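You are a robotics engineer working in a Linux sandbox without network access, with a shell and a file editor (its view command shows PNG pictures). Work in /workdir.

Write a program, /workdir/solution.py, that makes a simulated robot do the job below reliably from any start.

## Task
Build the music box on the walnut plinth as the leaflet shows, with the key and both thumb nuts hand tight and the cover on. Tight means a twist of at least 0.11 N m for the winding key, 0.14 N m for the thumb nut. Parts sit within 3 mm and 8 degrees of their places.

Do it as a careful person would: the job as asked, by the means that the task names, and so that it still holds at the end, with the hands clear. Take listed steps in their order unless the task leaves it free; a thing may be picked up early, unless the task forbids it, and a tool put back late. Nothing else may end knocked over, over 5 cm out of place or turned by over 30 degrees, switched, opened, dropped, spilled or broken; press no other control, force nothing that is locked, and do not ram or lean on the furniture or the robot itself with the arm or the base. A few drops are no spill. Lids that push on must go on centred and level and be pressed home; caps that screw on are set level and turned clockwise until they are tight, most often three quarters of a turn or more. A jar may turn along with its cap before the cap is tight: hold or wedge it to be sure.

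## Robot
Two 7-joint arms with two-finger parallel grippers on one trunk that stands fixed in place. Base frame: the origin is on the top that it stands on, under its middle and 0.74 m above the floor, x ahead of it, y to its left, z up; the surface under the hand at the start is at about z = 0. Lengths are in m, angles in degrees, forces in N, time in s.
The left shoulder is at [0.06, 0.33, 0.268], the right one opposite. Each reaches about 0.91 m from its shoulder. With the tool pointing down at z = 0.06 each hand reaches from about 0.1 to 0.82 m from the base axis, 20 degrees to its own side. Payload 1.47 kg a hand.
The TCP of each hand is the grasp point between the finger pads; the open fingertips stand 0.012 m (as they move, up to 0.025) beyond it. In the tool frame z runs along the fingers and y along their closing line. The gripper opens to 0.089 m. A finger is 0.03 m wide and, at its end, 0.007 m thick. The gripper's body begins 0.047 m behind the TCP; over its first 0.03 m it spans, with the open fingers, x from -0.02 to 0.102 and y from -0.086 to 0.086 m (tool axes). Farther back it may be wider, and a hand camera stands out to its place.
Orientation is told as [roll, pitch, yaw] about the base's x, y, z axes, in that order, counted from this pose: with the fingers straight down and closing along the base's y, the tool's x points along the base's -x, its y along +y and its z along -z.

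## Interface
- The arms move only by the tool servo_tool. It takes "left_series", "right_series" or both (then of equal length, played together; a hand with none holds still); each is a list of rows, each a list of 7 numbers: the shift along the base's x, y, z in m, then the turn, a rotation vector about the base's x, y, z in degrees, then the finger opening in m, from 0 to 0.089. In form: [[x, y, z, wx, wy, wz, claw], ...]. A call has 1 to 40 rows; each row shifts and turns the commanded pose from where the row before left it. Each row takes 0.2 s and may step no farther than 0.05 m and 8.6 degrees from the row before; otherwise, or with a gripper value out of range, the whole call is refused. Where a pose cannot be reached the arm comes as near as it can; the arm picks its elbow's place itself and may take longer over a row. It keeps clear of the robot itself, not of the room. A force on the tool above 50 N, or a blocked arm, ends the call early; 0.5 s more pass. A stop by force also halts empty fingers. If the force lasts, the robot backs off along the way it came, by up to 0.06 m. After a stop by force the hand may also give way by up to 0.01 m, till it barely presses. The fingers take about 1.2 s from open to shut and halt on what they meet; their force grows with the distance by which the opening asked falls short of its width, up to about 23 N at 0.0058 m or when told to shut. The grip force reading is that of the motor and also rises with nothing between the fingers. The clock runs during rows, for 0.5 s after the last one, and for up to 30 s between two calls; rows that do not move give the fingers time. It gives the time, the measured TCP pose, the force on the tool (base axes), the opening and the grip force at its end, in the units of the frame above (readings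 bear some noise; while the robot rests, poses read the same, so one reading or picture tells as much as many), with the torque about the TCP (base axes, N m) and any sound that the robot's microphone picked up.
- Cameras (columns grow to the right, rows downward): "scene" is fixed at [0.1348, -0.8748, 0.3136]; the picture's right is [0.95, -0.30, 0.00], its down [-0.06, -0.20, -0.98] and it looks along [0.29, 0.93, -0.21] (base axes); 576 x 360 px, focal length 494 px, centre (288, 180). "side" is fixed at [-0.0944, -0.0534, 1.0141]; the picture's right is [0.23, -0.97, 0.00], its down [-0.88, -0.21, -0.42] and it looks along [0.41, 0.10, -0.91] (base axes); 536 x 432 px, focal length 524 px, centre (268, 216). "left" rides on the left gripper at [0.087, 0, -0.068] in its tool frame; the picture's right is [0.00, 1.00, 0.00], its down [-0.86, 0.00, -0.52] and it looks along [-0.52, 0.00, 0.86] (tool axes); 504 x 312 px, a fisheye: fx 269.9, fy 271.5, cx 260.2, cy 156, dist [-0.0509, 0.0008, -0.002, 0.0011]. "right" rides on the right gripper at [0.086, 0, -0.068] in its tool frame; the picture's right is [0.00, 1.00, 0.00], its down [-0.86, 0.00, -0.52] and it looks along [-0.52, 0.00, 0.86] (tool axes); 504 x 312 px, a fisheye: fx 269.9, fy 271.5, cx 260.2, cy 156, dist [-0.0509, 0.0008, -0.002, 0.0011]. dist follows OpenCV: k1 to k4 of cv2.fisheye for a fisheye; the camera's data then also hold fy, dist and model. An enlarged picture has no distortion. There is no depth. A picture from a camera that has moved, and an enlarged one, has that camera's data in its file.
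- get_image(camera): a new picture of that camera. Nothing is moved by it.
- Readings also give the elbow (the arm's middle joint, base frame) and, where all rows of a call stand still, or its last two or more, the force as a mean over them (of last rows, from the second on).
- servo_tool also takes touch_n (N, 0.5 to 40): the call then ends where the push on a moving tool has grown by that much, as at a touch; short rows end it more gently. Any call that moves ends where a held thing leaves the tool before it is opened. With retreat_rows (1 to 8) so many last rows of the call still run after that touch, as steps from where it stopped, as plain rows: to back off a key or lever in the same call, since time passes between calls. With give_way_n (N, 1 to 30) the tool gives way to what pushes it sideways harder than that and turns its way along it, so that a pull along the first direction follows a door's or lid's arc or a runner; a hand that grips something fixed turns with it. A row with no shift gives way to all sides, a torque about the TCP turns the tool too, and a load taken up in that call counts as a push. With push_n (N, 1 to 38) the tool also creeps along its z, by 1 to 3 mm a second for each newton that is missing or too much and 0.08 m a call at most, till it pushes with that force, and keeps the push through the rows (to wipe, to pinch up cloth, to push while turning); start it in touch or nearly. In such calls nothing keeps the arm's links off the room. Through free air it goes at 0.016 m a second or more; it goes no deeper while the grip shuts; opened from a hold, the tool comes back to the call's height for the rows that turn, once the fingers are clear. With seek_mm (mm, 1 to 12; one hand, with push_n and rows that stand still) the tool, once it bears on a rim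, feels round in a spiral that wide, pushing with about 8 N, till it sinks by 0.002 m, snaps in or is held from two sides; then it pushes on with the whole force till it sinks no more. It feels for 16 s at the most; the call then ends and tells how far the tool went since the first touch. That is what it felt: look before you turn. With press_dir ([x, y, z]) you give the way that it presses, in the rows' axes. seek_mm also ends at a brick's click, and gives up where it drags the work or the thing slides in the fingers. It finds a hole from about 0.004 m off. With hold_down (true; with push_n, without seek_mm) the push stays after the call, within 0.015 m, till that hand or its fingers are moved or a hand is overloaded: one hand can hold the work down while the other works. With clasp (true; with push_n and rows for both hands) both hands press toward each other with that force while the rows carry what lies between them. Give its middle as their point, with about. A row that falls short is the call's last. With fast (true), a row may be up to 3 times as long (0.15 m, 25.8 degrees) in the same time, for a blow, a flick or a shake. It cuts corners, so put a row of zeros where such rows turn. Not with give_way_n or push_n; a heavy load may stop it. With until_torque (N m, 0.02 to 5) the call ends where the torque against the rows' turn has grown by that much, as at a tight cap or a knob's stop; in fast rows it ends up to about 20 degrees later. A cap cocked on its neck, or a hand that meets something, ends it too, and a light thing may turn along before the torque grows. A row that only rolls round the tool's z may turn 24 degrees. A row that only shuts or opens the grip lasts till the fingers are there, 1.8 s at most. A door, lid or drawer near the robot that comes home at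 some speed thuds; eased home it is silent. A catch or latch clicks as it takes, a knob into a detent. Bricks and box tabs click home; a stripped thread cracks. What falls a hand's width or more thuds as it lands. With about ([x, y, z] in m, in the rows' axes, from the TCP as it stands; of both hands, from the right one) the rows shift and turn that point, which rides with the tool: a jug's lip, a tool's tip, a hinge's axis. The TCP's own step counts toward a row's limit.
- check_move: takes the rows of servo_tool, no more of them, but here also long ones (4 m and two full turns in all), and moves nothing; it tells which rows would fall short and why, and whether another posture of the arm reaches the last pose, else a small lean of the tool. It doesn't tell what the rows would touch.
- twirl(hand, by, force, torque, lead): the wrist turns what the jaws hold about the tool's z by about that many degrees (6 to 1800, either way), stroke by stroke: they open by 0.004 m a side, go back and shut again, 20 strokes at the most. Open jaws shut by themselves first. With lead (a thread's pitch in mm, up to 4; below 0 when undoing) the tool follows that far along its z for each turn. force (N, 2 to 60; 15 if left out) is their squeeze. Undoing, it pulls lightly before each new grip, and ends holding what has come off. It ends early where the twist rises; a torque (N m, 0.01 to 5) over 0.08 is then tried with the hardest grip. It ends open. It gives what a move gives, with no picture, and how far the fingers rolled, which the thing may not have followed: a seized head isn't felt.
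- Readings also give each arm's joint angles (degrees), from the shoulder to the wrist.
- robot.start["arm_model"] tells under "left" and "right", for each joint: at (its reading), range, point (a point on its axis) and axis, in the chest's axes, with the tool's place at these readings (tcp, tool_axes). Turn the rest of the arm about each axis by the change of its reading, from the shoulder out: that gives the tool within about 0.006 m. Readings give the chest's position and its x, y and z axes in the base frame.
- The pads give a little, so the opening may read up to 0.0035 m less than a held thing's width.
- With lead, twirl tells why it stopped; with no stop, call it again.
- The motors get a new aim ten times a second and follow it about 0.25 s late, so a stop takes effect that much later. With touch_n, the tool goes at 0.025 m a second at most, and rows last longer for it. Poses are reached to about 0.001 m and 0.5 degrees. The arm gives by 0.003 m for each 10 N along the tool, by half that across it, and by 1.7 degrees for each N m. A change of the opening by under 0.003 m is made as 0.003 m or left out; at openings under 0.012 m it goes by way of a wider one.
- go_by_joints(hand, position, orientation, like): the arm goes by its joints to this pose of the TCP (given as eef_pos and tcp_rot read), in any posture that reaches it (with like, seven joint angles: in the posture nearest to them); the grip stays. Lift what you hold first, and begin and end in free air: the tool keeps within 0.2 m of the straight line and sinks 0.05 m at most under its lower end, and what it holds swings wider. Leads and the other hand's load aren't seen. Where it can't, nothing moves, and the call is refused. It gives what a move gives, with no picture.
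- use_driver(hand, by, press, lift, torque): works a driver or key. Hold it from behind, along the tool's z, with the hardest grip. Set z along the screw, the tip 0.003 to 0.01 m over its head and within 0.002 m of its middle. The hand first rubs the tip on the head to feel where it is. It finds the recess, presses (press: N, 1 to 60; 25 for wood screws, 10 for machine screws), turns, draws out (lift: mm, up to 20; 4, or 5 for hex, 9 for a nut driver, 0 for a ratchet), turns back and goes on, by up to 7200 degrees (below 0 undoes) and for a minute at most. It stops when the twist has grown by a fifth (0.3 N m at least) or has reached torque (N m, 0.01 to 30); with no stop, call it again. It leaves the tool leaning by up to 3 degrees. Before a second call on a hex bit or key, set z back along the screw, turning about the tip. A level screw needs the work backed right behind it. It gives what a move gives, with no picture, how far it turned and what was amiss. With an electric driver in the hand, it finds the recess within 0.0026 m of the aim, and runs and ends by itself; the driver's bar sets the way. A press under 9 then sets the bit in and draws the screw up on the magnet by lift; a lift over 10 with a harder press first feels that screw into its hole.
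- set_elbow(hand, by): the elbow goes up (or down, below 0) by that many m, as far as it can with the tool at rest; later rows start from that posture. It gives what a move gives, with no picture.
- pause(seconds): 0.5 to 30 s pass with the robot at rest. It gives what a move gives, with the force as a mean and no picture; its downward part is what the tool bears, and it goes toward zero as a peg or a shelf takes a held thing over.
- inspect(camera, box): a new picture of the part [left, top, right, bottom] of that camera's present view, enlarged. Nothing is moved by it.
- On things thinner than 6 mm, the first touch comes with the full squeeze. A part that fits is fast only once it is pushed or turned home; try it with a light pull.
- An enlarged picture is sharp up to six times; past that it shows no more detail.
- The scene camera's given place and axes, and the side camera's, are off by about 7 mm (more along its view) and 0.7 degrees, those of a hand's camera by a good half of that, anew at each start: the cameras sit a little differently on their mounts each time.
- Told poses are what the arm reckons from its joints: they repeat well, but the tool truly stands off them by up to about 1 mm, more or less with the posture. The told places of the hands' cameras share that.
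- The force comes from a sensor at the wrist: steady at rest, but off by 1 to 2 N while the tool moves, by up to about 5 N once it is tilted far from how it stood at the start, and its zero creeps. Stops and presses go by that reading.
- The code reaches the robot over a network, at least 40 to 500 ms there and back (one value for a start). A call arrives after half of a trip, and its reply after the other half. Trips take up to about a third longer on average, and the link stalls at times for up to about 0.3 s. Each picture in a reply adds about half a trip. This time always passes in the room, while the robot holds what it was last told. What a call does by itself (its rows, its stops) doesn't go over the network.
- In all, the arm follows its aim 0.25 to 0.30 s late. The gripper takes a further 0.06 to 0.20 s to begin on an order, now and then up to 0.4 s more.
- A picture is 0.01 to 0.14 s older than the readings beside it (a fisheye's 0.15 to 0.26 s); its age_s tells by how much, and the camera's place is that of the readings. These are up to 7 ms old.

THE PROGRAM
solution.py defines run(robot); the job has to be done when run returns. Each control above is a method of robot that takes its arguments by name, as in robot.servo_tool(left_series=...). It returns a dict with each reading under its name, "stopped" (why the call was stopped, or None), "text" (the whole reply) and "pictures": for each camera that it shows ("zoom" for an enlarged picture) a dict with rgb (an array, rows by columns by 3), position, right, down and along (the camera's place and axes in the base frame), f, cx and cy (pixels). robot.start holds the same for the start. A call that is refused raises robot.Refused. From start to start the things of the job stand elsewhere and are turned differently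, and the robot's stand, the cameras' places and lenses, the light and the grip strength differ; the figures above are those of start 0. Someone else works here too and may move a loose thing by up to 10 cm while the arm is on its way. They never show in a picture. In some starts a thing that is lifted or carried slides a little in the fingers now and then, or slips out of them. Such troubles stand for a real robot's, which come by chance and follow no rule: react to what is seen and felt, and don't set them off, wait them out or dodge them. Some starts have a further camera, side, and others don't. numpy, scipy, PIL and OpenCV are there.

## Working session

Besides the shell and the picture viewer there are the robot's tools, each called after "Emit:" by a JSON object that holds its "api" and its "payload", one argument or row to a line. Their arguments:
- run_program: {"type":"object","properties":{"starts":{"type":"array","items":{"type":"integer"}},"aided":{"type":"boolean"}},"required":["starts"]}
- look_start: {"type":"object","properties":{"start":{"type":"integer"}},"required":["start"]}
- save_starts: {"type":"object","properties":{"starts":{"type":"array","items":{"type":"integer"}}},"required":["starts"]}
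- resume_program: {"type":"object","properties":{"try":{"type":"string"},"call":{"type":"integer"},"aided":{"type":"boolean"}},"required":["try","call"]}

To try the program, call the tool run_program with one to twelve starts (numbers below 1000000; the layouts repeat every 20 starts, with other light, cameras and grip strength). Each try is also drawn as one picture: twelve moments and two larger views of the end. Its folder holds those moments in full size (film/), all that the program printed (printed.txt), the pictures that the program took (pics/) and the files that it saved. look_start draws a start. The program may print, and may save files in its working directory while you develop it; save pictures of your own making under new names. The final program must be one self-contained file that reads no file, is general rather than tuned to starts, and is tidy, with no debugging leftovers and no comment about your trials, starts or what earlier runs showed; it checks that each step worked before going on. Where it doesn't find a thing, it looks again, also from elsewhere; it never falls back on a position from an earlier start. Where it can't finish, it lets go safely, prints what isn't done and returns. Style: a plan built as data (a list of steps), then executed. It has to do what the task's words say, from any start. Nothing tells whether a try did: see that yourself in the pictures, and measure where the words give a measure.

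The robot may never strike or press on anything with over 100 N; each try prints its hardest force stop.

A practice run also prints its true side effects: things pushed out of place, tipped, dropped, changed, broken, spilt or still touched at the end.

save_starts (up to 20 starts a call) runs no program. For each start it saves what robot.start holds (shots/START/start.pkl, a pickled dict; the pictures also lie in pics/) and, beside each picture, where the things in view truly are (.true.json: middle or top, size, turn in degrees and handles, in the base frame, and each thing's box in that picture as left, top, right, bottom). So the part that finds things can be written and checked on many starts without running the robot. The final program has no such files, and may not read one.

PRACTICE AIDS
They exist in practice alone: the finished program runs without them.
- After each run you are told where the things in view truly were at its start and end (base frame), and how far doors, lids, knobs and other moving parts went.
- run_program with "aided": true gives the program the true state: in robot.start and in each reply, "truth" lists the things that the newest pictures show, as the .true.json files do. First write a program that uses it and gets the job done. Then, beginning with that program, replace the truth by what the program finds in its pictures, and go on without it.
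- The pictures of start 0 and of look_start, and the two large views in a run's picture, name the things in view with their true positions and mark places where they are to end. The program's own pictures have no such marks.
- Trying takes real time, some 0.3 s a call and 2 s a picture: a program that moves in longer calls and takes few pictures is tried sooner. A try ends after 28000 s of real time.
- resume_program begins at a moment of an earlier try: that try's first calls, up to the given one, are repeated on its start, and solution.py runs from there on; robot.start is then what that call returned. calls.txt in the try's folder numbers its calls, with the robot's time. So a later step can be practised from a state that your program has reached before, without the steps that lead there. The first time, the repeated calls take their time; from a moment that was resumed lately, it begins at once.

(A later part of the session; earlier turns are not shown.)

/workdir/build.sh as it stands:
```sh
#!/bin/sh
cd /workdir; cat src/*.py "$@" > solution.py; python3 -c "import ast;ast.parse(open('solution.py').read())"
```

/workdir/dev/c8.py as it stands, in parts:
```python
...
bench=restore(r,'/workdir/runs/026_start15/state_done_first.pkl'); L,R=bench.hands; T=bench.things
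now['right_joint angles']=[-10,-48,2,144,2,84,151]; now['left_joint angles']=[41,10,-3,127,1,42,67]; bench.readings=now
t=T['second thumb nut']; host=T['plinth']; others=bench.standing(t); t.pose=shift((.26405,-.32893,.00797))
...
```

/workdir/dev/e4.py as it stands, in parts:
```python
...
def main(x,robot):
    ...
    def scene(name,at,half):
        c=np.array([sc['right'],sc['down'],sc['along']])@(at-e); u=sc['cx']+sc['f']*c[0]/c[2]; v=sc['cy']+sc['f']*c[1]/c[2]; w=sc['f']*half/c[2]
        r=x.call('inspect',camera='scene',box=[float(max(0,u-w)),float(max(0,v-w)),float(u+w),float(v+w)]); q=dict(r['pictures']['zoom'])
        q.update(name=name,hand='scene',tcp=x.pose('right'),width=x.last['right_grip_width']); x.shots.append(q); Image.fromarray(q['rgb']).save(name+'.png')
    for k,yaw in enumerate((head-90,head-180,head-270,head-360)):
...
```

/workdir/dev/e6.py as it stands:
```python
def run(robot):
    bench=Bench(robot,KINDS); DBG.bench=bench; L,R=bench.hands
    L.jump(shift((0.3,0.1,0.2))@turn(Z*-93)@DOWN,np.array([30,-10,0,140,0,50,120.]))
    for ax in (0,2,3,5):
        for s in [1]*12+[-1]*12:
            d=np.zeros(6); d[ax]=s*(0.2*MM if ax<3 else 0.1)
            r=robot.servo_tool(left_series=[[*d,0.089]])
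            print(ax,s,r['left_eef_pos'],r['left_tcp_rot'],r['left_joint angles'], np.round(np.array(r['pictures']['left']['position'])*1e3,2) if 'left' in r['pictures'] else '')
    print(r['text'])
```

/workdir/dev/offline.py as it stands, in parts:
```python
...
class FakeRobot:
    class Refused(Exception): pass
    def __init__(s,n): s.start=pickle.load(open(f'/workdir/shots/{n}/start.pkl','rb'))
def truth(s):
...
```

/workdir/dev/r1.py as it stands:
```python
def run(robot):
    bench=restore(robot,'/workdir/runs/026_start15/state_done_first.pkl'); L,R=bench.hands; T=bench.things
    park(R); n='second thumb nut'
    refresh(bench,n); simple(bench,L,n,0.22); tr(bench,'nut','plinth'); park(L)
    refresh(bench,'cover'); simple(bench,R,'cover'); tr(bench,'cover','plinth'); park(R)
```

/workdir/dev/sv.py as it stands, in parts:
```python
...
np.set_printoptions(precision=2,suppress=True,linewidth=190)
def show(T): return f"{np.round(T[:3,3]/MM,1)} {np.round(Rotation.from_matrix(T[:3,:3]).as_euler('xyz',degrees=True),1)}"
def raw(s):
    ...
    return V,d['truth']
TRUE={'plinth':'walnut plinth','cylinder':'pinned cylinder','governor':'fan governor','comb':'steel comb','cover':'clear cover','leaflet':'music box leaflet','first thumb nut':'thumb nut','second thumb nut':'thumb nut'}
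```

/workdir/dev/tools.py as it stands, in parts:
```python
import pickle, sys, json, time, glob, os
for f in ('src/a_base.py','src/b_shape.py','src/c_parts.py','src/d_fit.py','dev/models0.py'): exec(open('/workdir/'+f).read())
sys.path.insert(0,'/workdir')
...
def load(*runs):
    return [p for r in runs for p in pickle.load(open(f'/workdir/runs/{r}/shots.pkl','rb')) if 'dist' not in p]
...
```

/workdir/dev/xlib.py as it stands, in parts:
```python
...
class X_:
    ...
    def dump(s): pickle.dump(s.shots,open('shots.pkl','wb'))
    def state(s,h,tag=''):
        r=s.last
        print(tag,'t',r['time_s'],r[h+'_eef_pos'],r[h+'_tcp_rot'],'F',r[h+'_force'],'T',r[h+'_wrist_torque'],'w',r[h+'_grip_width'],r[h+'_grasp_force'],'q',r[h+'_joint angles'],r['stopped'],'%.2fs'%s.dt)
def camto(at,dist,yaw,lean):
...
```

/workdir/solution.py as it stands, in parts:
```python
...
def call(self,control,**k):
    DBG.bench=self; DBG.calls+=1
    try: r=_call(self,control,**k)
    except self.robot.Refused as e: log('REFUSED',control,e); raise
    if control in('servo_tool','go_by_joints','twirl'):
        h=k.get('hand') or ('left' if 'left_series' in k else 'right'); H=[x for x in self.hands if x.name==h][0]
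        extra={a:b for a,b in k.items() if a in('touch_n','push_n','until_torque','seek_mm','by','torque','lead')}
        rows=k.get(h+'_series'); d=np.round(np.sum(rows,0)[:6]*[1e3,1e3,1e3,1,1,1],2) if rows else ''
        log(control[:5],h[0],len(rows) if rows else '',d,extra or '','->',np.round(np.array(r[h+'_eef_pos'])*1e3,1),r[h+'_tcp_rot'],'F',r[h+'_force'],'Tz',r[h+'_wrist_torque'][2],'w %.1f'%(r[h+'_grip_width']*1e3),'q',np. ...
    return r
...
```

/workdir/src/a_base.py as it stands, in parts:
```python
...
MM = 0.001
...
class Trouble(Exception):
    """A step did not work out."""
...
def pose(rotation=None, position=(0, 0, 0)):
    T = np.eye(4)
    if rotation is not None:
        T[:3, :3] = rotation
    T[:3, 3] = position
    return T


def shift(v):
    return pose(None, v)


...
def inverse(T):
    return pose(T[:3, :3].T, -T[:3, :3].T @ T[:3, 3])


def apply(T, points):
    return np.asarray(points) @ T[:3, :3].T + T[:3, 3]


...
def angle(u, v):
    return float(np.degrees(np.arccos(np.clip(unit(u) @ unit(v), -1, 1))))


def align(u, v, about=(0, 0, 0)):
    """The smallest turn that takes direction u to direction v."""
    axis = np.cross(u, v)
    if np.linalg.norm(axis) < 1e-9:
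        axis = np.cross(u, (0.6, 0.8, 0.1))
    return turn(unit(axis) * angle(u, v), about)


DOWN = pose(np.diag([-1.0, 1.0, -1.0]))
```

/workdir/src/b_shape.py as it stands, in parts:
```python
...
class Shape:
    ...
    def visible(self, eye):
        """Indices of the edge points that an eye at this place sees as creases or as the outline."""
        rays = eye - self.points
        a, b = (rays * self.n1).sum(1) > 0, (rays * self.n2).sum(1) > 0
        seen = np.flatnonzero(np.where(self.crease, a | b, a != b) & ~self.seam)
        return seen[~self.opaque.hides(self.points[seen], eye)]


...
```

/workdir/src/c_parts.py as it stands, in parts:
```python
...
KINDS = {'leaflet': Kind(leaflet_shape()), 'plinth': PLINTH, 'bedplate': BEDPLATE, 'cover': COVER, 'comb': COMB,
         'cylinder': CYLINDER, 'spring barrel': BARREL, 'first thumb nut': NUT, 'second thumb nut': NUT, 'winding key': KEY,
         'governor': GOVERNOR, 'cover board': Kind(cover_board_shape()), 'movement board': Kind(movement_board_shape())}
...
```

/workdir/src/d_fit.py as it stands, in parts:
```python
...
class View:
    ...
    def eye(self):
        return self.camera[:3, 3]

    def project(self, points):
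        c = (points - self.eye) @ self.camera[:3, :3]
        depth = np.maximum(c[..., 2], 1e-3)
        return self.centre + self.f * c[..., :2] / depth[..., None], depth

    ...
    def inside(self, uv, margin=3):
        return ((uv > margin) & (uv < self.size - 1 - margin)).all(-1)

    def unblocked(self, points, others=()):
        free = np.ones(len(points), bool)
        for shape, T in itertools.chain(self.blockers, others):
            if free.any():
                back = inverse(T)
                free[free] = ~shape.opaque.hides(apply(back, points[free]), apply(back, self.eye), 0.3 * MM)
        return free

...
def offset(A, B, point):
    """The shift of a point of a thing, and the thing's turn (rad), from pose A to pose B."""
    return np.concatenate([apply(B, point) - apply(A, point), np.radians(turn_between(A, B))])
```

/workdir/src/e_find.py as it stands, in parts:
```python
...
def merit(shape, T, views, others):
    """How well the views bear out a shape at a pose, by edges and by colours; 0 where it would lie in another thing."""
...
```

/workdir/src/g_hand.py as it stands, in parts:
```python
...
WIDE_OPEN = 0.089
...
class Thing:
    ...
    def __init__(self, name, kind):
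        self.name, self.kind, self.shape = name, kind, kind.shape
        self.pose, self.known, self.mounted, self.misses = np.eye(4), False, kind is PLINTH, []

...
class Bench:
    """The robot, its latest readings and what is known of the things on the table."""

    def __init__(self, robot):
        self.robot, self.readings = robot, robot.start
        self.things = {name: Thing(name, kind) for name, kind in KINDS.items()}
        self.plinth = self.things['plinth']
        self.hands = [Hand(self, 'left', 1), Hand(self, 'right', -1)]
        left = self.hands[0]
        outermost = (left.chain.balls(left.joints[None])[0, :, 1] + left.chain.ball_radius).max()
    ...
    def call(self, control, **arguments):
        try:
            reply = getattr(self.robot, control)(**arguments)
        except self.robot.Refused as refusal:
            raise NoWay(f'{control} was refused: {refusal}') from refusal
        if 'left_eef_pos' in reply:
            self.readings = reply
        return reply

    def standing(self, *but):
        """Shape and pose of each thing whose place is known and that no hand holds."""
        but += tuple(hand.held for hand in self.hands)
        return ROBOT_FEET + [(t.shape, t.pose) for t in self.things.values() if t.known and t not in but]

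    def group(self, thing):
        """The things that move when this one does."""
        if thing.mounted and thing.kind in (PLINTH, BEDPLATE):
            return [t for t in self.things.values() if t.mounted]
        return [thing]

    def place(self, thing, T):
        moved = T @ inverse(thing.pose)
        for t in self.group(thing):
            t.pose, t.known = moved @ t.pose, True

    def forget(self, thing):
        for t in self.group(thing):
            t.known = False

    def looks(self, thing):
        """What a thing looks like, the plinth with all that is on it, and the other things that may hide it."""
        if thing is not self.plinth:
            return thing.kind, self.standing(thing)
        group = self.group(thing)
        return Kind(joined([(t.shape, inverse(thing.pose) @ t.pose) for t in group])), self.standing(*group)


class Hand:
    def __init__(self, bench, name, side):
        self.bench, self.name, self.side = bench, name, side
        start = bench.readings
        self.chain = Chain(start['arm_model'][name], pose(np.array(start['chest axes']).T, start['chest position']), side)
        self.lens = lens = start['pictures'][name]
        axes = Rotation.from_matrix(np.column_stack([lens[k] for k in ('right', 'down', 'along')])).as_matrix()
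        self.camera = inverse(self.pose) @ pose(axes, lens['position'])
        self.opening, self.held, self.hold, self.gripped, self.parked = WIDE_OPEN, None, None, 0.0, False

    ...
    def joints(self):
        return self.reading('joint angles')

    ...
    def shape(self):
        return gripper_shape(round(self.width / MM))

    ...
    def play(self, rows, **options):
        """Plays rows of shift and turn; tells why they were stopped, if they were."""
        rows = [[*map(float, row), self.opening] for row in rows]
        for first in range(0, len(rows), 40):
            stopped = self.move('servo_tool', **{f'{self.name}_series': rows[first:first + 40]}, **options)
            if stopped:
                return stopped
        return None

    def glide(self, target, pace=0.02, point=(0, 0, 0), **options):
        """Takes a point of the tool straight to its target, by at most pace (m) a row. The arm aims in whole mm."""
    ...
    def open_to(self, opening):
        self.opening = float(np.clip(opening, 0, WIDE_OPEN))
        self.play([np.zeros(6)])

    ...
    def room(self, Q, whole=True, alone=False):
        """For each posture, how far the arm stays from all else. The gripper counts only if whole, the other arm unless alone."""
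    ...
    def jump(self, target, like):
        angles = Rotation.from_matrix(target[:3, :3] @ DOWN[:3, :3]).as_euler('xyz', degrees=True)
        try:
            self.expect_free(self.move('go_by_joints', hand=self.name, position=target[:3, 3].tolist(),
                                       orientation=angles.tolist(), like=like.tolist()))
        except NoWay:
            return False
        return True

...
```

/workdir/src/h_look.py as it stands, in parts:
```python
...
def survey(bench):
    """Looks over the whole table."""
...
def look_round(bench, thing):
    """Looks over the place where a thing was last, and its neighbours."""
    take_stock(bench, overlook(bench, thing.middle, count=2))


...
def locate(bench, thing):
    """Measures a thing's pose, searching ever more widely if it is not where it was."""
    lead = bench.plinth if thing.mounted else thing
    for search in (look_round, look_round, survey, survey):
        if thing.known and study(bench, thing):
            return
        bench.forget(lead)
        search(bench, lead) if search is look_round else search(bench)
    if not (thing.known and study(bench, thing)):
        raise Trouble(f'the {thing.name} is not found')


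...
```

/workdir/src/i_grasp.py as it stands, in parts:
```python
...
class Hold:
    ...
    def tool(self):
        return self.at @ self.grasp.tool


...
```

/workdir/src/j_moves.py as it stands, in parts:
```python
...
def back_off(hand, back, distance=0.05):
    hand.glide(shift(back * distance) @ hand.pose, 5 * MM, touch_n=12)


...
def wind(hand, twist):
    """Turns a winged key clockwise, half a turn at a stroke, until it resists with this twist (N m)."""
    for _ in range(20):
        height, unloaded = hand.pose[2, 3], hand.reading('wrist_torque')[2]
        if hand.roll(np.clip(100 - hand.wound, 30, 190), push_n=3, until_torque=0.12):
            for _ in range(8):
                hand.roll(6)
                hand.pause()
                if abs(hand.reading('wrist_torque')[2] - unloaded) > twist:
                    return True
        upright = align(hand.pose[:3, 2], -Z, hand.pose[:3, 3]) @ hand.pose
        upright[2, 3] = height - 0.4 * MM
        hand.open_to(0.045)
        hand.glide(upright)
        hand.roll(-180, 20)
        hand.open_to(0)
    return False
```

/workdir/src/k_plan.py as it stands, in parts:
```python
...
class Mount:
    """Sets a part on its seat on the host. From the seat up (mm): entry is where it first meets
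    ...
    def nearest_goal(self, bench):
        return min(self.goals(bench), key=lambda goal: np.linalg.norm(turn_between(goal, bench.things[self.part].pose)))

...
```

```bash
        return [seat @ twin for twin in (turns(Z, ROUND) if self.stop else kind.twins)]

    def nearest_goal(self, bench):
        return min(self.goals(bench), key=lambda goal: np.linalg.norm(turn_between(goal, bench.things[self.part].pose)))

    def fits(self, bench, highest):
        """Whether the part was last seen on its seat, at most so many mm above it."""
        thing, goal = bench.things[self.part], self.nearest_goal(bench)
        x, y, z = offset(goal, thing.pose, thing.shape.middle)[:3] / MM
        spins = self.stop or thing.kind.folds == ROUND
        askew = (angle(goal[:3, :3] @ thing.kind.axis, thing.pose[:3, :3] @ thing.kind.axis) if spins
                 else np.linalg.norm(turn_between(goal, thing.pose)))
        return np.hypot(x, y) < 2.2 and -2.5 < z < highest + 1.8 and askew < 6

    def is_seated(self, bench, highest):
        """Looks at the part and, if it only just misses its seat, at the host."""
        thing = bench.things[self.part]
        locate(bench, thing)
        if not self.fits(bench, highest) and np.linalg.norm(thing.middle - bench.plinth.middle) < 0.11:
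            locate(bench, bench.things[self.host])
            locate(bench, thing)
        return self.fits(bench, highest)

    def fetch(self, bench):
        """Takes the part; tells the hand that holds it in the end."""
        thing = bench.things[self.part]
        holds = plan_fetch(bench, thing, self.goals(bench))
        if holds is None:
            pick(plan_shift(bench, thing)[0], thing)
            raise Trouble(f'the {thing.name} has to be taken from another place')
        pick(holds[0], thing)
        if holds[-1].hand is not holds[0].hand:
            hand_over(*holds[1:3])
        return holds[-1].hand

    def deliver(self, hand):
        bench, host = hand.bench, hand.bench.things[self.host]
        for _ in range(3):
            goal = aim(hand, self.goals(bench))
            hand.other.park()
            hand.travel(goal @ inverse(hand.hold), self.entry * MM + 0.02)
            try:
                return put(hand, host, inverse(host.pose) @ goal, self.entry * MM, self.stop * MM)
            except Moved:
                hand.park()
                locate(bench, bench.plinth)
        raise Trouble(f'the {host.name} is not seen past the {self.part}')

    def attempt(self, bench):
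        thing = bench.things[self.part]
        look_round(bench, thing)
        if not self.is_seated(bench, self.stop):
            hand = self.fetch(bench)
            self.deliver(hand)
            if self.press:
                lower(hand, shift(Z * -(2 + 0.5 * self.press) * MM) @ hand.pose, self.press - 4, 0.5 * MM)
            let_go(hand)
            if not self.is_seated(bench, self.stop):
                raise Trouble(f'the {thing.name} does not sit on its seat')
        if not self.stop:
            thing.pose = self.nearest_goal(bench)
        thing.mounted = True


@dataclass
class Tighten:
    """Turns a mounted part down its thread, by the given means, until it resists with a twist (N m)."""
    mount: Mount
    means: callable
    twist: float

    def __str__(self):
        return f'tightening the {self.mount.part}'

    def attempt(self, bench):
        thing = bench.things[self.mount.part]
        if not self.mount.is_seated(bench, self.mount.stop):
            raise Trouble(f'the {thing.name} is not on its thread')
        thing.pose = align(thing.pose[:3, 2], Z, thing.middle) @ thing.pose
        hold = plan_upright(bench, thing)
        grip(hold, thing)
        top = hold.hand.pose[2, 3]
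        tight = self.means(hold.hand, self.twist)
        thing.pose = hold.hand.pose @ inverse(hold.grasp.tool)
        hold.hand.open_to(hold.grasp.opening)
        back_off(hold.hand, Z)
        if not (tight and self.mount.is_seated(bench, 0)):
            raise Trouble(f'the {thing.name} is not tight on its seat')


def make_plan():
    """The leaflet's steps in their order."""
    key = Mount('winding key', 'bedplate', (*ARBOR, 22), entry=8, stop=3, press=0)
    first_nut = Mount('first thumb nut', 'plinth', (*STUDS[0], 44.8), entry=15.2, stop=7, press=0)
    second_nut = Mount('second thumb nut', 'plinth', (*STUDS[1], 44.8), entry=15.2, stop=7, press=0)
    return [
        Calibrate(0),
        Calibrate(1),
        Survey(),
        Mount('bedplate', 'plinth', (0, 0, 24), entry=36),
        Mount('spring barrel', 'bedplate', (*ARBOR, 6), entry=24),
        key,
        Tighten(key, wind, 0.2),
        Mount('cylinder', 'bedplate', (11, 12, 21.5), entry=11.5),
        Mount('governor', 'bedplate', (66, 8, 6), entry=8),
        Mount('comb', 'plinth', (11, -21, 34.8), entry=25.2),
        first_nut,
        Tighten(first_nut, twirl, 0.25),
        second_nut,
        Tighten(second_nut, twirl, 0.25),
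        Mount('cover', 'plinth', (0, 0, 18), entry=6, press=18),
    ]


# ---------------------------------------------------------------------------
# Carrying out the plan
# ---------------------------------------------------------------------------

ATTEMPTS = 7


def empty_hands(bench):
    """Sets down whatever is held: on a bare place or, failing that, on whatever lies below."""
    for hand in bench.hands:
        with contextlib.suppress(Trouble):
            if hand.held:
                put_aside(hand)
        with contextlib.suppress(Trouble):
            if hand.held:
                lower(hand, shift(Z * -hand.pose[2, 3]) @ hand.pose, 4, 3 * MM)
                let_go(hand)


def carry_out(step, bench):
    for _ in range(ATTEMPTS):
        try:
            step.attempt(bench)
            return True
        except Trouble as trouble:
            print(f'While {step}: {trouble}.')
            empty_hands(bench)
    return False


def run(robot):
    bench = Bench(robot)
    undone = list(itertools.dropwhile(lambda step: carry_out(step, bench), make_plan()))
    for hand in bench.hands:
        with contextlib.suppress(Trouble):
            hand.park()
    print('Not done: ' + ', '.join(map(str, undone)) + '.' if undone else 'The music box is built.')
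E
sed -i '/top = hold.hand.pose\[2, 3\]/d' src/k_plan.py; grep -n "level\|walls" src/*.py | grep -v "on_level\|levels\|level planes" ; cat runs/027_start15/pics/566_zoom.json | head -c 600
```

```text
src/i_grasp.py:151:    """The poses that a thing may be said to have; one of a round thing's has its y axis level."""
{"position": [0.3141, -0.247, 0.1775], "right": [0.8664, -0.4994, -0.0014], "down": [-0.4262, -0.7408, 0.5193], "along": [-0.2603, -0.4493, -0.8546], "f": 1355.7, "cx": 255.5, "cy": 247.7, "age_s": 0.222}
```

```bash
cd /workdir; python3 - <<'E'
def sub(path,a,b,count=1):
    s=open(path).read(); assert a in s,(path,a); open(path,'w').write(s.replace(a,b,count))
sub('src/g_hand.py','''        self.opening = float(np.clip(opening, 0, WIDE_OPEN))
        self.play([np.zeros(6)])''','''        if opening != self.opening:
            self.opening = float(np.clip(opening, 0, WIDE_OPEN))
            self.play([np.zeros(6)])''')
sub('src/g_hand.py','self.pose, self.known, self.mounted, self.misses = np.eye(4), False,','self.pose, self.known, self.mounted, self.misses = shift(0.3 * X), False,')
sub('src/g_hand.py','''        moved = T @ inverse(thing.pose)
        for t in self.group(thing):''','''        group = self.group(thing)
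        if self.plinth in group:
            T = upright(T, apply(T, thing.shape.middle))
        moved = T @ inverse(thing.pose)
        for t in group:''')
sub('src/a_base.py','''DOWN = pose''','''def upright(T, about):
    """A pose turned about a point until its z axis points straight up or down."""
    return align(T[:3, 2], Z * np.sign(T[2, 2]), about) @ T


DOWN = pose''')
sub('src/j_moves.py','''        upright = align(hand.pose[:3, 2], -Z, hand.pose[:3, 3]) @ hand.pose
        upright[2, 3] = height - 0.4 * MM
        hand.open_to(0.045)
        hand.glide(upright)
''','''        again = upright(hand.pose, hand.pose[:3, 3])
        again[2, 3] = height - 0.4 * MM
        hand.open_to(0.045)
        hand.glide(again)
''')
sub('src/k_plan.py','''        thing.pose = align(thing.pose[:3, 2], Z, thing.middle) @ thing.pose
''','''        thing.pose = upright(thing.pose, thing.middle)
''')
sub('src/k_plan.py','''        tight = self.means(hold.hand, self.twist)
        thing.pose = hold.hand.pose @ inverse(hold.grasp.tool)
        hold.hand.open_to(hold.grasp.opening)
        back_off(hold.hand, Z)
''','''        try:
            tight = self.means(hold.hand, self.twist)
        finally:
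            thing.pose = hold.hand.pose @ inverse(hold.grasp.tool)
            hold.hand.open_to(hold.grasp.opening)
            back_off(hold.hand, Z)
''')
sub('src/k_plan.py','''            locate(bench, bench.things[self.host])
''','''            locate(bench, bench.plinth)
''')
sub('src/k_plan.py','at the host."""','at the plinth."""')
sub('src/k_plan.py','np.hypot(x, y) < 2.2','np.hypot(x, y) < 2.6')
sub('src/h_look.py','''    for search in (look_round, look_round, survey, survey):
        if thing.known and study(bench, thing):
            return
        bench.forget(lead)
        search(bench, lead) if search is look_round else search(bench)
    if not (thing.known and study(bench, thing)):
        raise Trouble(f'the {thing.name} is not found')
''','''    for searches in range(5):
        if thing.known and study(bench, thing):
            return
        bench.forget(lead)
        if searches < 2:
            look_round(bench, lead)
        elif searches < 4:
            survey(bench)
    raise Trouble(f'the {thing.name} is not found')
''')
E
cat > dev/dbg.py <<'E'


# ======== development only ========
import time, pickle, os, sys, traceback
from PIL import Image
np.set_printoptions(precision=2,suppress=True,linewidth=200)
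def show(T): return f"{np.round(T[:3,3]/MM,1)} {np.round(Rotation.from_matrix(T[:3,:3]).as_euler('xyz',degrees=True),1)}"
TRUE={'plinth':'walnut plinth','cylinder':'pinned cylinder','governor':'fan governor','comb':'steel comb','cover':'clear cover','leaflet':'music box leaflet','first thumb nut':'thumb nut','second thumb nut':'thumb nut'}
class DBG: n=0; t0=time.time(); bench=None; calls=0; truth=[]; score=None; views=[]; last=None; start=None; resume=None; stop=None
def log(*a):
    with open('log.txt','a') as f: print('[%4d %4.0f %4.0f]'%(DBG.calls,DBG.bench.readings['time_s'] if DBG.bench else 0,time.time()-DBG.t0),*a,file=f)
def overlay(v,items):
    im=v.rgb.copy()
    for sh,T in items:
        i=sh.visible(apply(inverse(T),v.eye)); P=apply(T,sh.points[i]); P=P[v.unblocked(P)][::2]; uv=v.project(P)[0]
        for x,y in np.round(uv[v.inside(uv,1)]).astype(int): im[y,x]=(0,255,255); im[y,x+1]=(0,255,255)
    return im
def snap(tag,views,items):
    Image.fromarray(np.hstack([overlay(v,items) for v in views])).save(f'f{DBG.calls:04d}_{tag.replace(" ","_")}.jpg',quality=85)
def versus(t,T=None):
    T=t.pose if T is None else T
    m=apply(T,t.shape.middle if t.name!='plinth' else [0,0,.03]); c=[x for x in DBG.truth if x['name']==TRUE.get(t.name,t.name)]
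    if not c: return ''
    x=min(c,key=lambda x:np.linalg.norm(m-x['centre'])); yaw=np.degrees(np.arctan2(T[1,0],T[0,0]))
    return f"ERR {np.round((m-x['centre'])/MM,1)} yaw {(yaw-x['yaw']+180)%360-180:.0f} tilt {angle(T[:3,2],Z):.0f}/{x['tilt']}"
_call=Bench.call
def call(self,control,**k):
    DBG.bench=self; DBG.calls+=1
    try: r=_call(self,control,**k)
    except NoWay as e: log('!REFUSED',e); raise
    if r.get('truth') and control=='inspect':
        names={x['name'] for x in r['truth']}; DBG.truth=[x for x in DBG.truth if x['name'] not in names]+list(r['truth'])
    if control in('servo_tool','go_by_joints','twirl'):
        h=k.get('hand') or ('left' if 'left_series' in k else 'right'); H=[x for x in self.hands if x.name==h][0]
        extra={a:b for a,b in k.items() if a in('touch_n','push_n','until_torque','seek_mm','by','torque','lead')}
        rows=k.get(h+'_series'); d=np.round(np.sum(rows,0)[:6]*[1e3,1e3,1e3,1,1,1],1) if rows else ''
        log('.',control[:5],h[0],len(rows) if rows else '',d,extra or '','->',np.round(np.array(r[h+'_eef_pos'])*1e3,1),r[h+'_tcp_rot'],'F',r[h+'_force'],'Tz',r[h+'_wrist_torque'][2],'w %.1f'%(r[h+'_grip_width']*1e3),'q',np.round(r[h+'_joint angles']).astype(int),'room %.0f'%(1e3*H.room(H.joints[None],False)[0]),(r['stopped'] or '')[:70],*[l for l in r['text'].split('\n') if not l.startswith(("stopped","left joints","right joints","left_",'right_','chest','time_s','truth'))])
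    elif control=='pause': log('. pause',*[(h.name[0],r[h.name+'_force'],r[h.name+'_wrist_torque'][2]) for h in self.hands if h.opening==0])
    return r
Bench.call=call
_look=Hand.look
def look(self,point,radius):
    v=_look(self,point,radius); v.call=DBG.calls; DBG.last=v
    meta=dict(call=DBG.calls,f=v.f,cx=v.centre[0]+.5,cy=v.centre[1]+.5,camera=v.camera,hands=[(round(h.width/MM),h.pose,h.held and h.held.name,h.hold) for h in self.bench.hands],hand=self.name,truth=DBG.truth,things={n:(t.pose,t.known,t.mounted) for n,t in self.bench.things.items()})
    with open('views.pkl','ab') as f: pickle.dump(meta,f)
    return v
Hand.look=look
_edge_score=edge_score
def edge_score(*a,**k):
    DBG.score=_edge_score(*a,**k); DBG.scored=a; return DBG.score
_turned_right=turned_right
def turned_right(kind,T,views,others):
    r=_turned_right(kind,T,views,others); DBG.tr=(r,kind,views); return r
_study=study
def study(bench,thing):
    before=thing.middle; ok=_study(bench,thing); (s,T),kind,views=DBG.tr
    log('STUDY' if ok else '!STUDY',thing.name,'%.2f'%s,show(T),'moved %.1f'%(np.linalg.norm(apply(T,thing.shape.middle)-before)/MM),versus(thing,T),[v.call for v in views]); snap('study_'+thing.name,views,[(kind.shape,T)]); return ok
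_take_stock=take_stock
def take_stock(bench,views,names=KINDS):
    old={n:(t.pose,t.known) for n,t in bench.things.items()}; _take_stock(bench,views,names); log('STOCK',[v.call for v in views])
    for n in names:
        t=bench.things[n]
        if t.mounted and n!='plinth' or t in [h.held for h in bench.hands]: continue
        if not t.known: log('!  missing',n)
        elif not old[n][1] or np.abs(old[n][0]-t.pose).max()>1e-6:
            kind,others=bench.looks(t); log('   found' if not old[n][1] else '!  moved',n,'%.2f'%merit(kind.shape,t.pose,views,others),show(t.pose),versus(t))
        else:
            e=versus(t)
            if e and np.linalg.norm(eval(','.join(e[e.index('['):e.index(']')+1].replace('[ ','[').split()).replace('[,','[').replace(',]',']')))>8: log('!  stale',n,e)
    for k in range(0,len(views),4): snap(f'stock{k}',views[k:k+4],bench.standing())
_track=track
def track(hand,thing,radius,prior):
    T0=thing.pose; ok=_track(hand,thing,radius,prior); T=DBG.scored[1]; o=offset(T0,T,thing.shape.middle)
    log('track' if ok else '!track',thing.name,'%.2f'%DBG.score,'moved',np.round(o[:3]/MM,1),np.round(np.degrees(o[3:]),1),versus(thing,T)); snap('track_'+thing.name,[DBG.last],[(thing.shape,T)]); return ok
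_look_at_load=look_at_load
def look_at_load(hand):
    h0=hand.hold; t=hand.held
    try: _look_at_load(hand)
    finally:
        if hand.held:
            T=hand.pose@hand.hold; o=offset(h0,hand.hold,t.shape.middle)
            log('load',t.name,'%.2f'%_edge_score(t.shape,T,[DBG.last]),'moved',np.round(o[:3]/MM,1),np.round(np.degrees(o[3:]),1),versus(t,T)); snap('load_'+t.name,[DBG.last],[(t.shape,T)])
_plan_fetch=plan_fetch
def plan_fetch(bench,thing,goals):
    H=_plan_fetch(bench,thing,goals); log('PLAN',thing.name,H and [(h.hand.name[0],round(h.grasp.width/MM),'tilt %.0f'%angle(h.tool[:3,2],-Z)) for h in H]); return H
_calibrate=calibrate
def calibrate(hand):
    c=hand.camera; ok=_calibrate(hand); o=offset(c,hand.camera,np.zeros(3)); log('CAL' if ok else '!CAL',hand.name,'%.2f'%DBG.score,o[:3]/MM,np.degrees(o[3:])); return ok
_fits=Mount.fits
def fits(self,bench,highest):
    r=_fits(self,bench,highest); t=bench.things[self.part]; o=offset(self.nearest_goal(bench),t.pose,t.shape.middle)
    if np.linalg.norm(o[:3])<0.05: log('SEAT' if r else '!SEAT',self.part,np.round(o[:3]/MM,1),np.round(np.degrees(o[3:]),1))
    return r
Mount.fits=fits
def save(bench,index):
    pickle.dump({'step':index,'calls':DBG.calls,'things':{n:(t.pose,t.known,t.mounted,t.misses) for n,t in bench.things.items()},'hands':[(h.camera,h.opening,h.held and h.held.name,h.hold,h.gripped,h.parked) for h in bench.hands],'readings':{k:v for k,v in bench.readings.items() if k!='pictures'}},open(f'state{DBG.calls:04d}.pkl','wb'))
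def restore(bench,path):
    S=pickle.load(open(path,'rb')); DBG.calls=S['calls']
    for n,v in S['things'].items(): t=bench.things[n]; t.pose,t.known,t.mounted,t.misses=v
    for h,(m,o,held,hold,g,p) in zip(bench.hands,S['hands']): h.camera,h.opening,h.held,h.hold,h.gripped,h.parked=m,o,held and bench.things[held],hold,g,p
    return S
_print=print
def print(*a,**k):
    if 'file' in k: return _print(*a,**k)
    log('!!',*a); _print(*a,**k)
def _wrap(cls):
    inner=cls.attempt
    def attempt(self,bench):
        index=[str(s) for s in _make_plan()].index(str(self)); save(bench,index); log('==',self); return inner(self,bench)
    cls.attempt=attempt
for _c in (Calibrate,Survey,Mount,Tighten): _wrap(_c)
_make_plan=make_plan
def make_plan(): return _make_plan()[DBG.first:DBG.stop]
DBG.first=0
_init=Bench.__init__
def init(self,robot):
    if DBG.resume:
        now=robot.start; robot.start=pickle.load(open(os.path.dirname(DBG.resume)+'/start.pkl','rb')); _init(self,robot)
        S=restore(self,DBG.resume); DBG.first=S['step']; self.readings=now if 'left_eef_pos' in now else S['readings']
    else: _init(self,robot)
    pickle.dump(robot.start,open('start.pkl','wb')); DBG.bench=self
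Bench.__init__=init
E
cat > dev/see.sh <<'E'
#!/bin/sh
# see.sh RUN [pattern] : condensed log
cd /workdir; d=$(ls -d runs/${1:-}* | tail -1); echo $d; grep -E "${2:-^\[[^]]*\] [^.]}" $d/log.txt | sed -E 's/ q \[[^]]*\]//; s/ +/ /g; s/\[ /[/g; s/ \]/]/g; s/-?0\.([] ])/0\1/g; s/thumb nut/nut/' | cut -c1-${3:-200}
E
./build.sh dev/dbg.py; python3 - <<'E'
import os; os.chdir('/tmp')
exec(open('/workdir/dev/offline.py').read())
b=Bench(FakeRobot(0)); print([str(s) for s in make_plan()])
import time; t=time.time()
for n in ('bedplate','comb','cylinder'): b.things[n].mounted=True
k,o=b.looks(b.plinth); print(time.time()-t,len(k.shape.points))
E
```

```text
['calibrating the left camera', 'calibrating the right camera', 'finding the plinth and the parts', 'mounting the bedplate', 'mounting the spring barrel', 'mounting the winding key', 'tightening the winding key', 'mounting the cylinder', 'mounting the governor', 'mounting the comb', 'mounting the first thumb nut', 'tightening the first thumb nut', 'mounting the second thumb nut', 'tightening the second thumb nut', 'mounting the cover']
0.2582709789276123 14518
```

```bash
cd /workdir; echo "DBG.stop=4" > dev/r1.py; ./build.sh dev/dbg.py dev/r1.py
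```

```text
(no output)
```

Emit:
{"api": "run_program", "payload": {
  "starts": [100,101],
  "aided": true
}}

```text
start 100: the program ran to its end; ended at 533 s after 220 calls; force stops 0; side effects: none; picture: runs/028_start100/film.png
truly, at the start (base frame, m): walnut plinth middle [0.321, -0.014, 0.03], turned -104.0 degrees; bedplate middle [0.404, 0.207, 0.025], turned 14.0 degrees; spring barrel middle [0.218, 0.292, 0.013], turned 134.0 degrees; pinned cylinder middle [0.323, -0.225, 0.024], turned -90.0 degrees; fan governor middle [0.21, 0.359, 0.017], turned 83.0 degrees; steel comb middle [0.324, -0.328, 0.021], turned -90.0 degrees; clear cover middle [0.417, -0.278, 0.047], turned 89.0 degrees; winding key middle [0.25, 0.158, 0.013], turned -56.0 degrees; thumb nut middle [0.277, -0.226, 0.017], turned 29.0 degrees; thumb nut middle [0.26, -0.31, 0.017], turned -90.0 degrees; music box leaflet middle [0.608, -0.069, 0.133], turned -88.0 degrees; cover board middle [0.345, -0.27, 0.016], turned -90.0 degrees; movement board middle [0.325, 0.22, 0.009], turned -90.0 degrees; pen pot middle [0.65, 0.48, 0.049], turned -70.0 degrees
truly, at the end (base frame, m): walnut plinth middle [0.321, -0.014, 0.03], turned -104.0 degrees; bedplate middle [0.339, 0.005, 0.039], turned -97.0 degrees; spring barrel middle [0.218, 0.292, 0.013], turned 134.0 degrees; pinned cylinder middle [0.323, -0.225, 0.024], turned -90.0 degrees; fan governor middle [0.21, 0.359, 0.017], turned 83.0 degrees; steel comb middle [0.324, -0.328, 0.021], turned -90.0 degrees; clear cover middle [0.417, -0.278, 0.047], turned 89.0 degrees; winding key middle [0.25, 0.158, 0.013], turned -56.0 degrees; thumb nut middle [0.277, -0.226, 0.017], turned 29.0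 degrees; thumb nut middle [0.26, -0.31, 0.017], turned -90.0 degrees
While mounting the bedplate: the bedplate slipped out of the fingers.
While mounting the bedplate: neither hand can take the bedplate.
While mounting the bedplate: neither hand can take the bedplate.
While mounting the bedplate: neither hand can take the bedplate.
While mounting the bedplate: neither hand can take the bedplate.
While mounting the bedplate: neither hand can take the bedplate.
While mounting the bedplate: neither hand can take the bedplate.
Not done: mounting the bedplate.

start 101: the program ran to its end; ended at 273 s after 128 calls; force stops 0; side effects: none; picture: runs/028_start101/film.png
truly, at the start (base frame, m): walnut plinth middle [0.327, -0.018, 0.03], turned -85.0 degrees; bedplate middle [0.401, 0.222, 0.032], turned -108.0 degrees; spring barrel middle [0.201, 0.302, 0.008], turned -165.0 degrees; pinned cylinder middle [0.288, -0.214, 0.019], turned 27.0 degrees; fan governor middle [0.286, 0.302, 0.025], turned -127.0 degrees; steel comb middle [0.328, -0.31, 0.021], turned -86.0 degrees; clear cover middle [0.407, -0.247, 0.047], turned -86.0 degrees; winding key middle [0.311, 0.158, 0.013], turned 10.0 degrees; thumb nut middle [0.227, -0.158, 0.017], turned -93.0 degrees; thumb nut middle [0.281, -0.3, 0.017], turned -32.0 degrees; movement board middle [0.331, 0.236, 0.009], turned -90.0 degrees; music box leaflet middle [0.596, -0.073, 0.133], turned -86.0 degrees; cover board middle [0.345, -0.251, 0.016], turned -86.0 degrees
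truly, at the end (base frame, m): walnut plinth middle [0.327, -0.018, 0.03], turned -85.0 degrees; bedplate middle [0.401, 0.222, 0.032], turned -108.0 degrees; spring barrel middle [0.201, 0.302, 0.008], turned -165.0 degrees; pinned cylinder middle [0.288, -0.214, 0.019], turned 27.0 degrees; fan governor middle [0.286, 0.302, 0.025], turned -127.0 degrees; steel comb middle [0.328, -0.31, 0.021], turned -86.0 degrees; clear cover middle [0.407, -0.247, 0.047], turned -86.0 degrees; winding key middle [0.311, 0.158, 0.013], turned 10.0 degrees; thumb nut middle [0.227, -0.158, 0.017], turned -93.0 degrees; thumb nut middle [0.281, -0.3, 0.017], turned -32.0 degrees
While mounting the bedplate: neither hand can take the bedplate.
While mounting the bedplate: neither hand can take the bedplate.
While mounting the bedplate: neither hand can take the bedplate.
While mounting the bedplate: neither hand can take the bedplate.
While mounting the bedplate: neither hand can take the bedplate.
While mounting the bedplate: neither hand can take the bedplate.
While mounting the bedplate: neither hand can take the bedplate.
Not done: mounting the bedplate.
```

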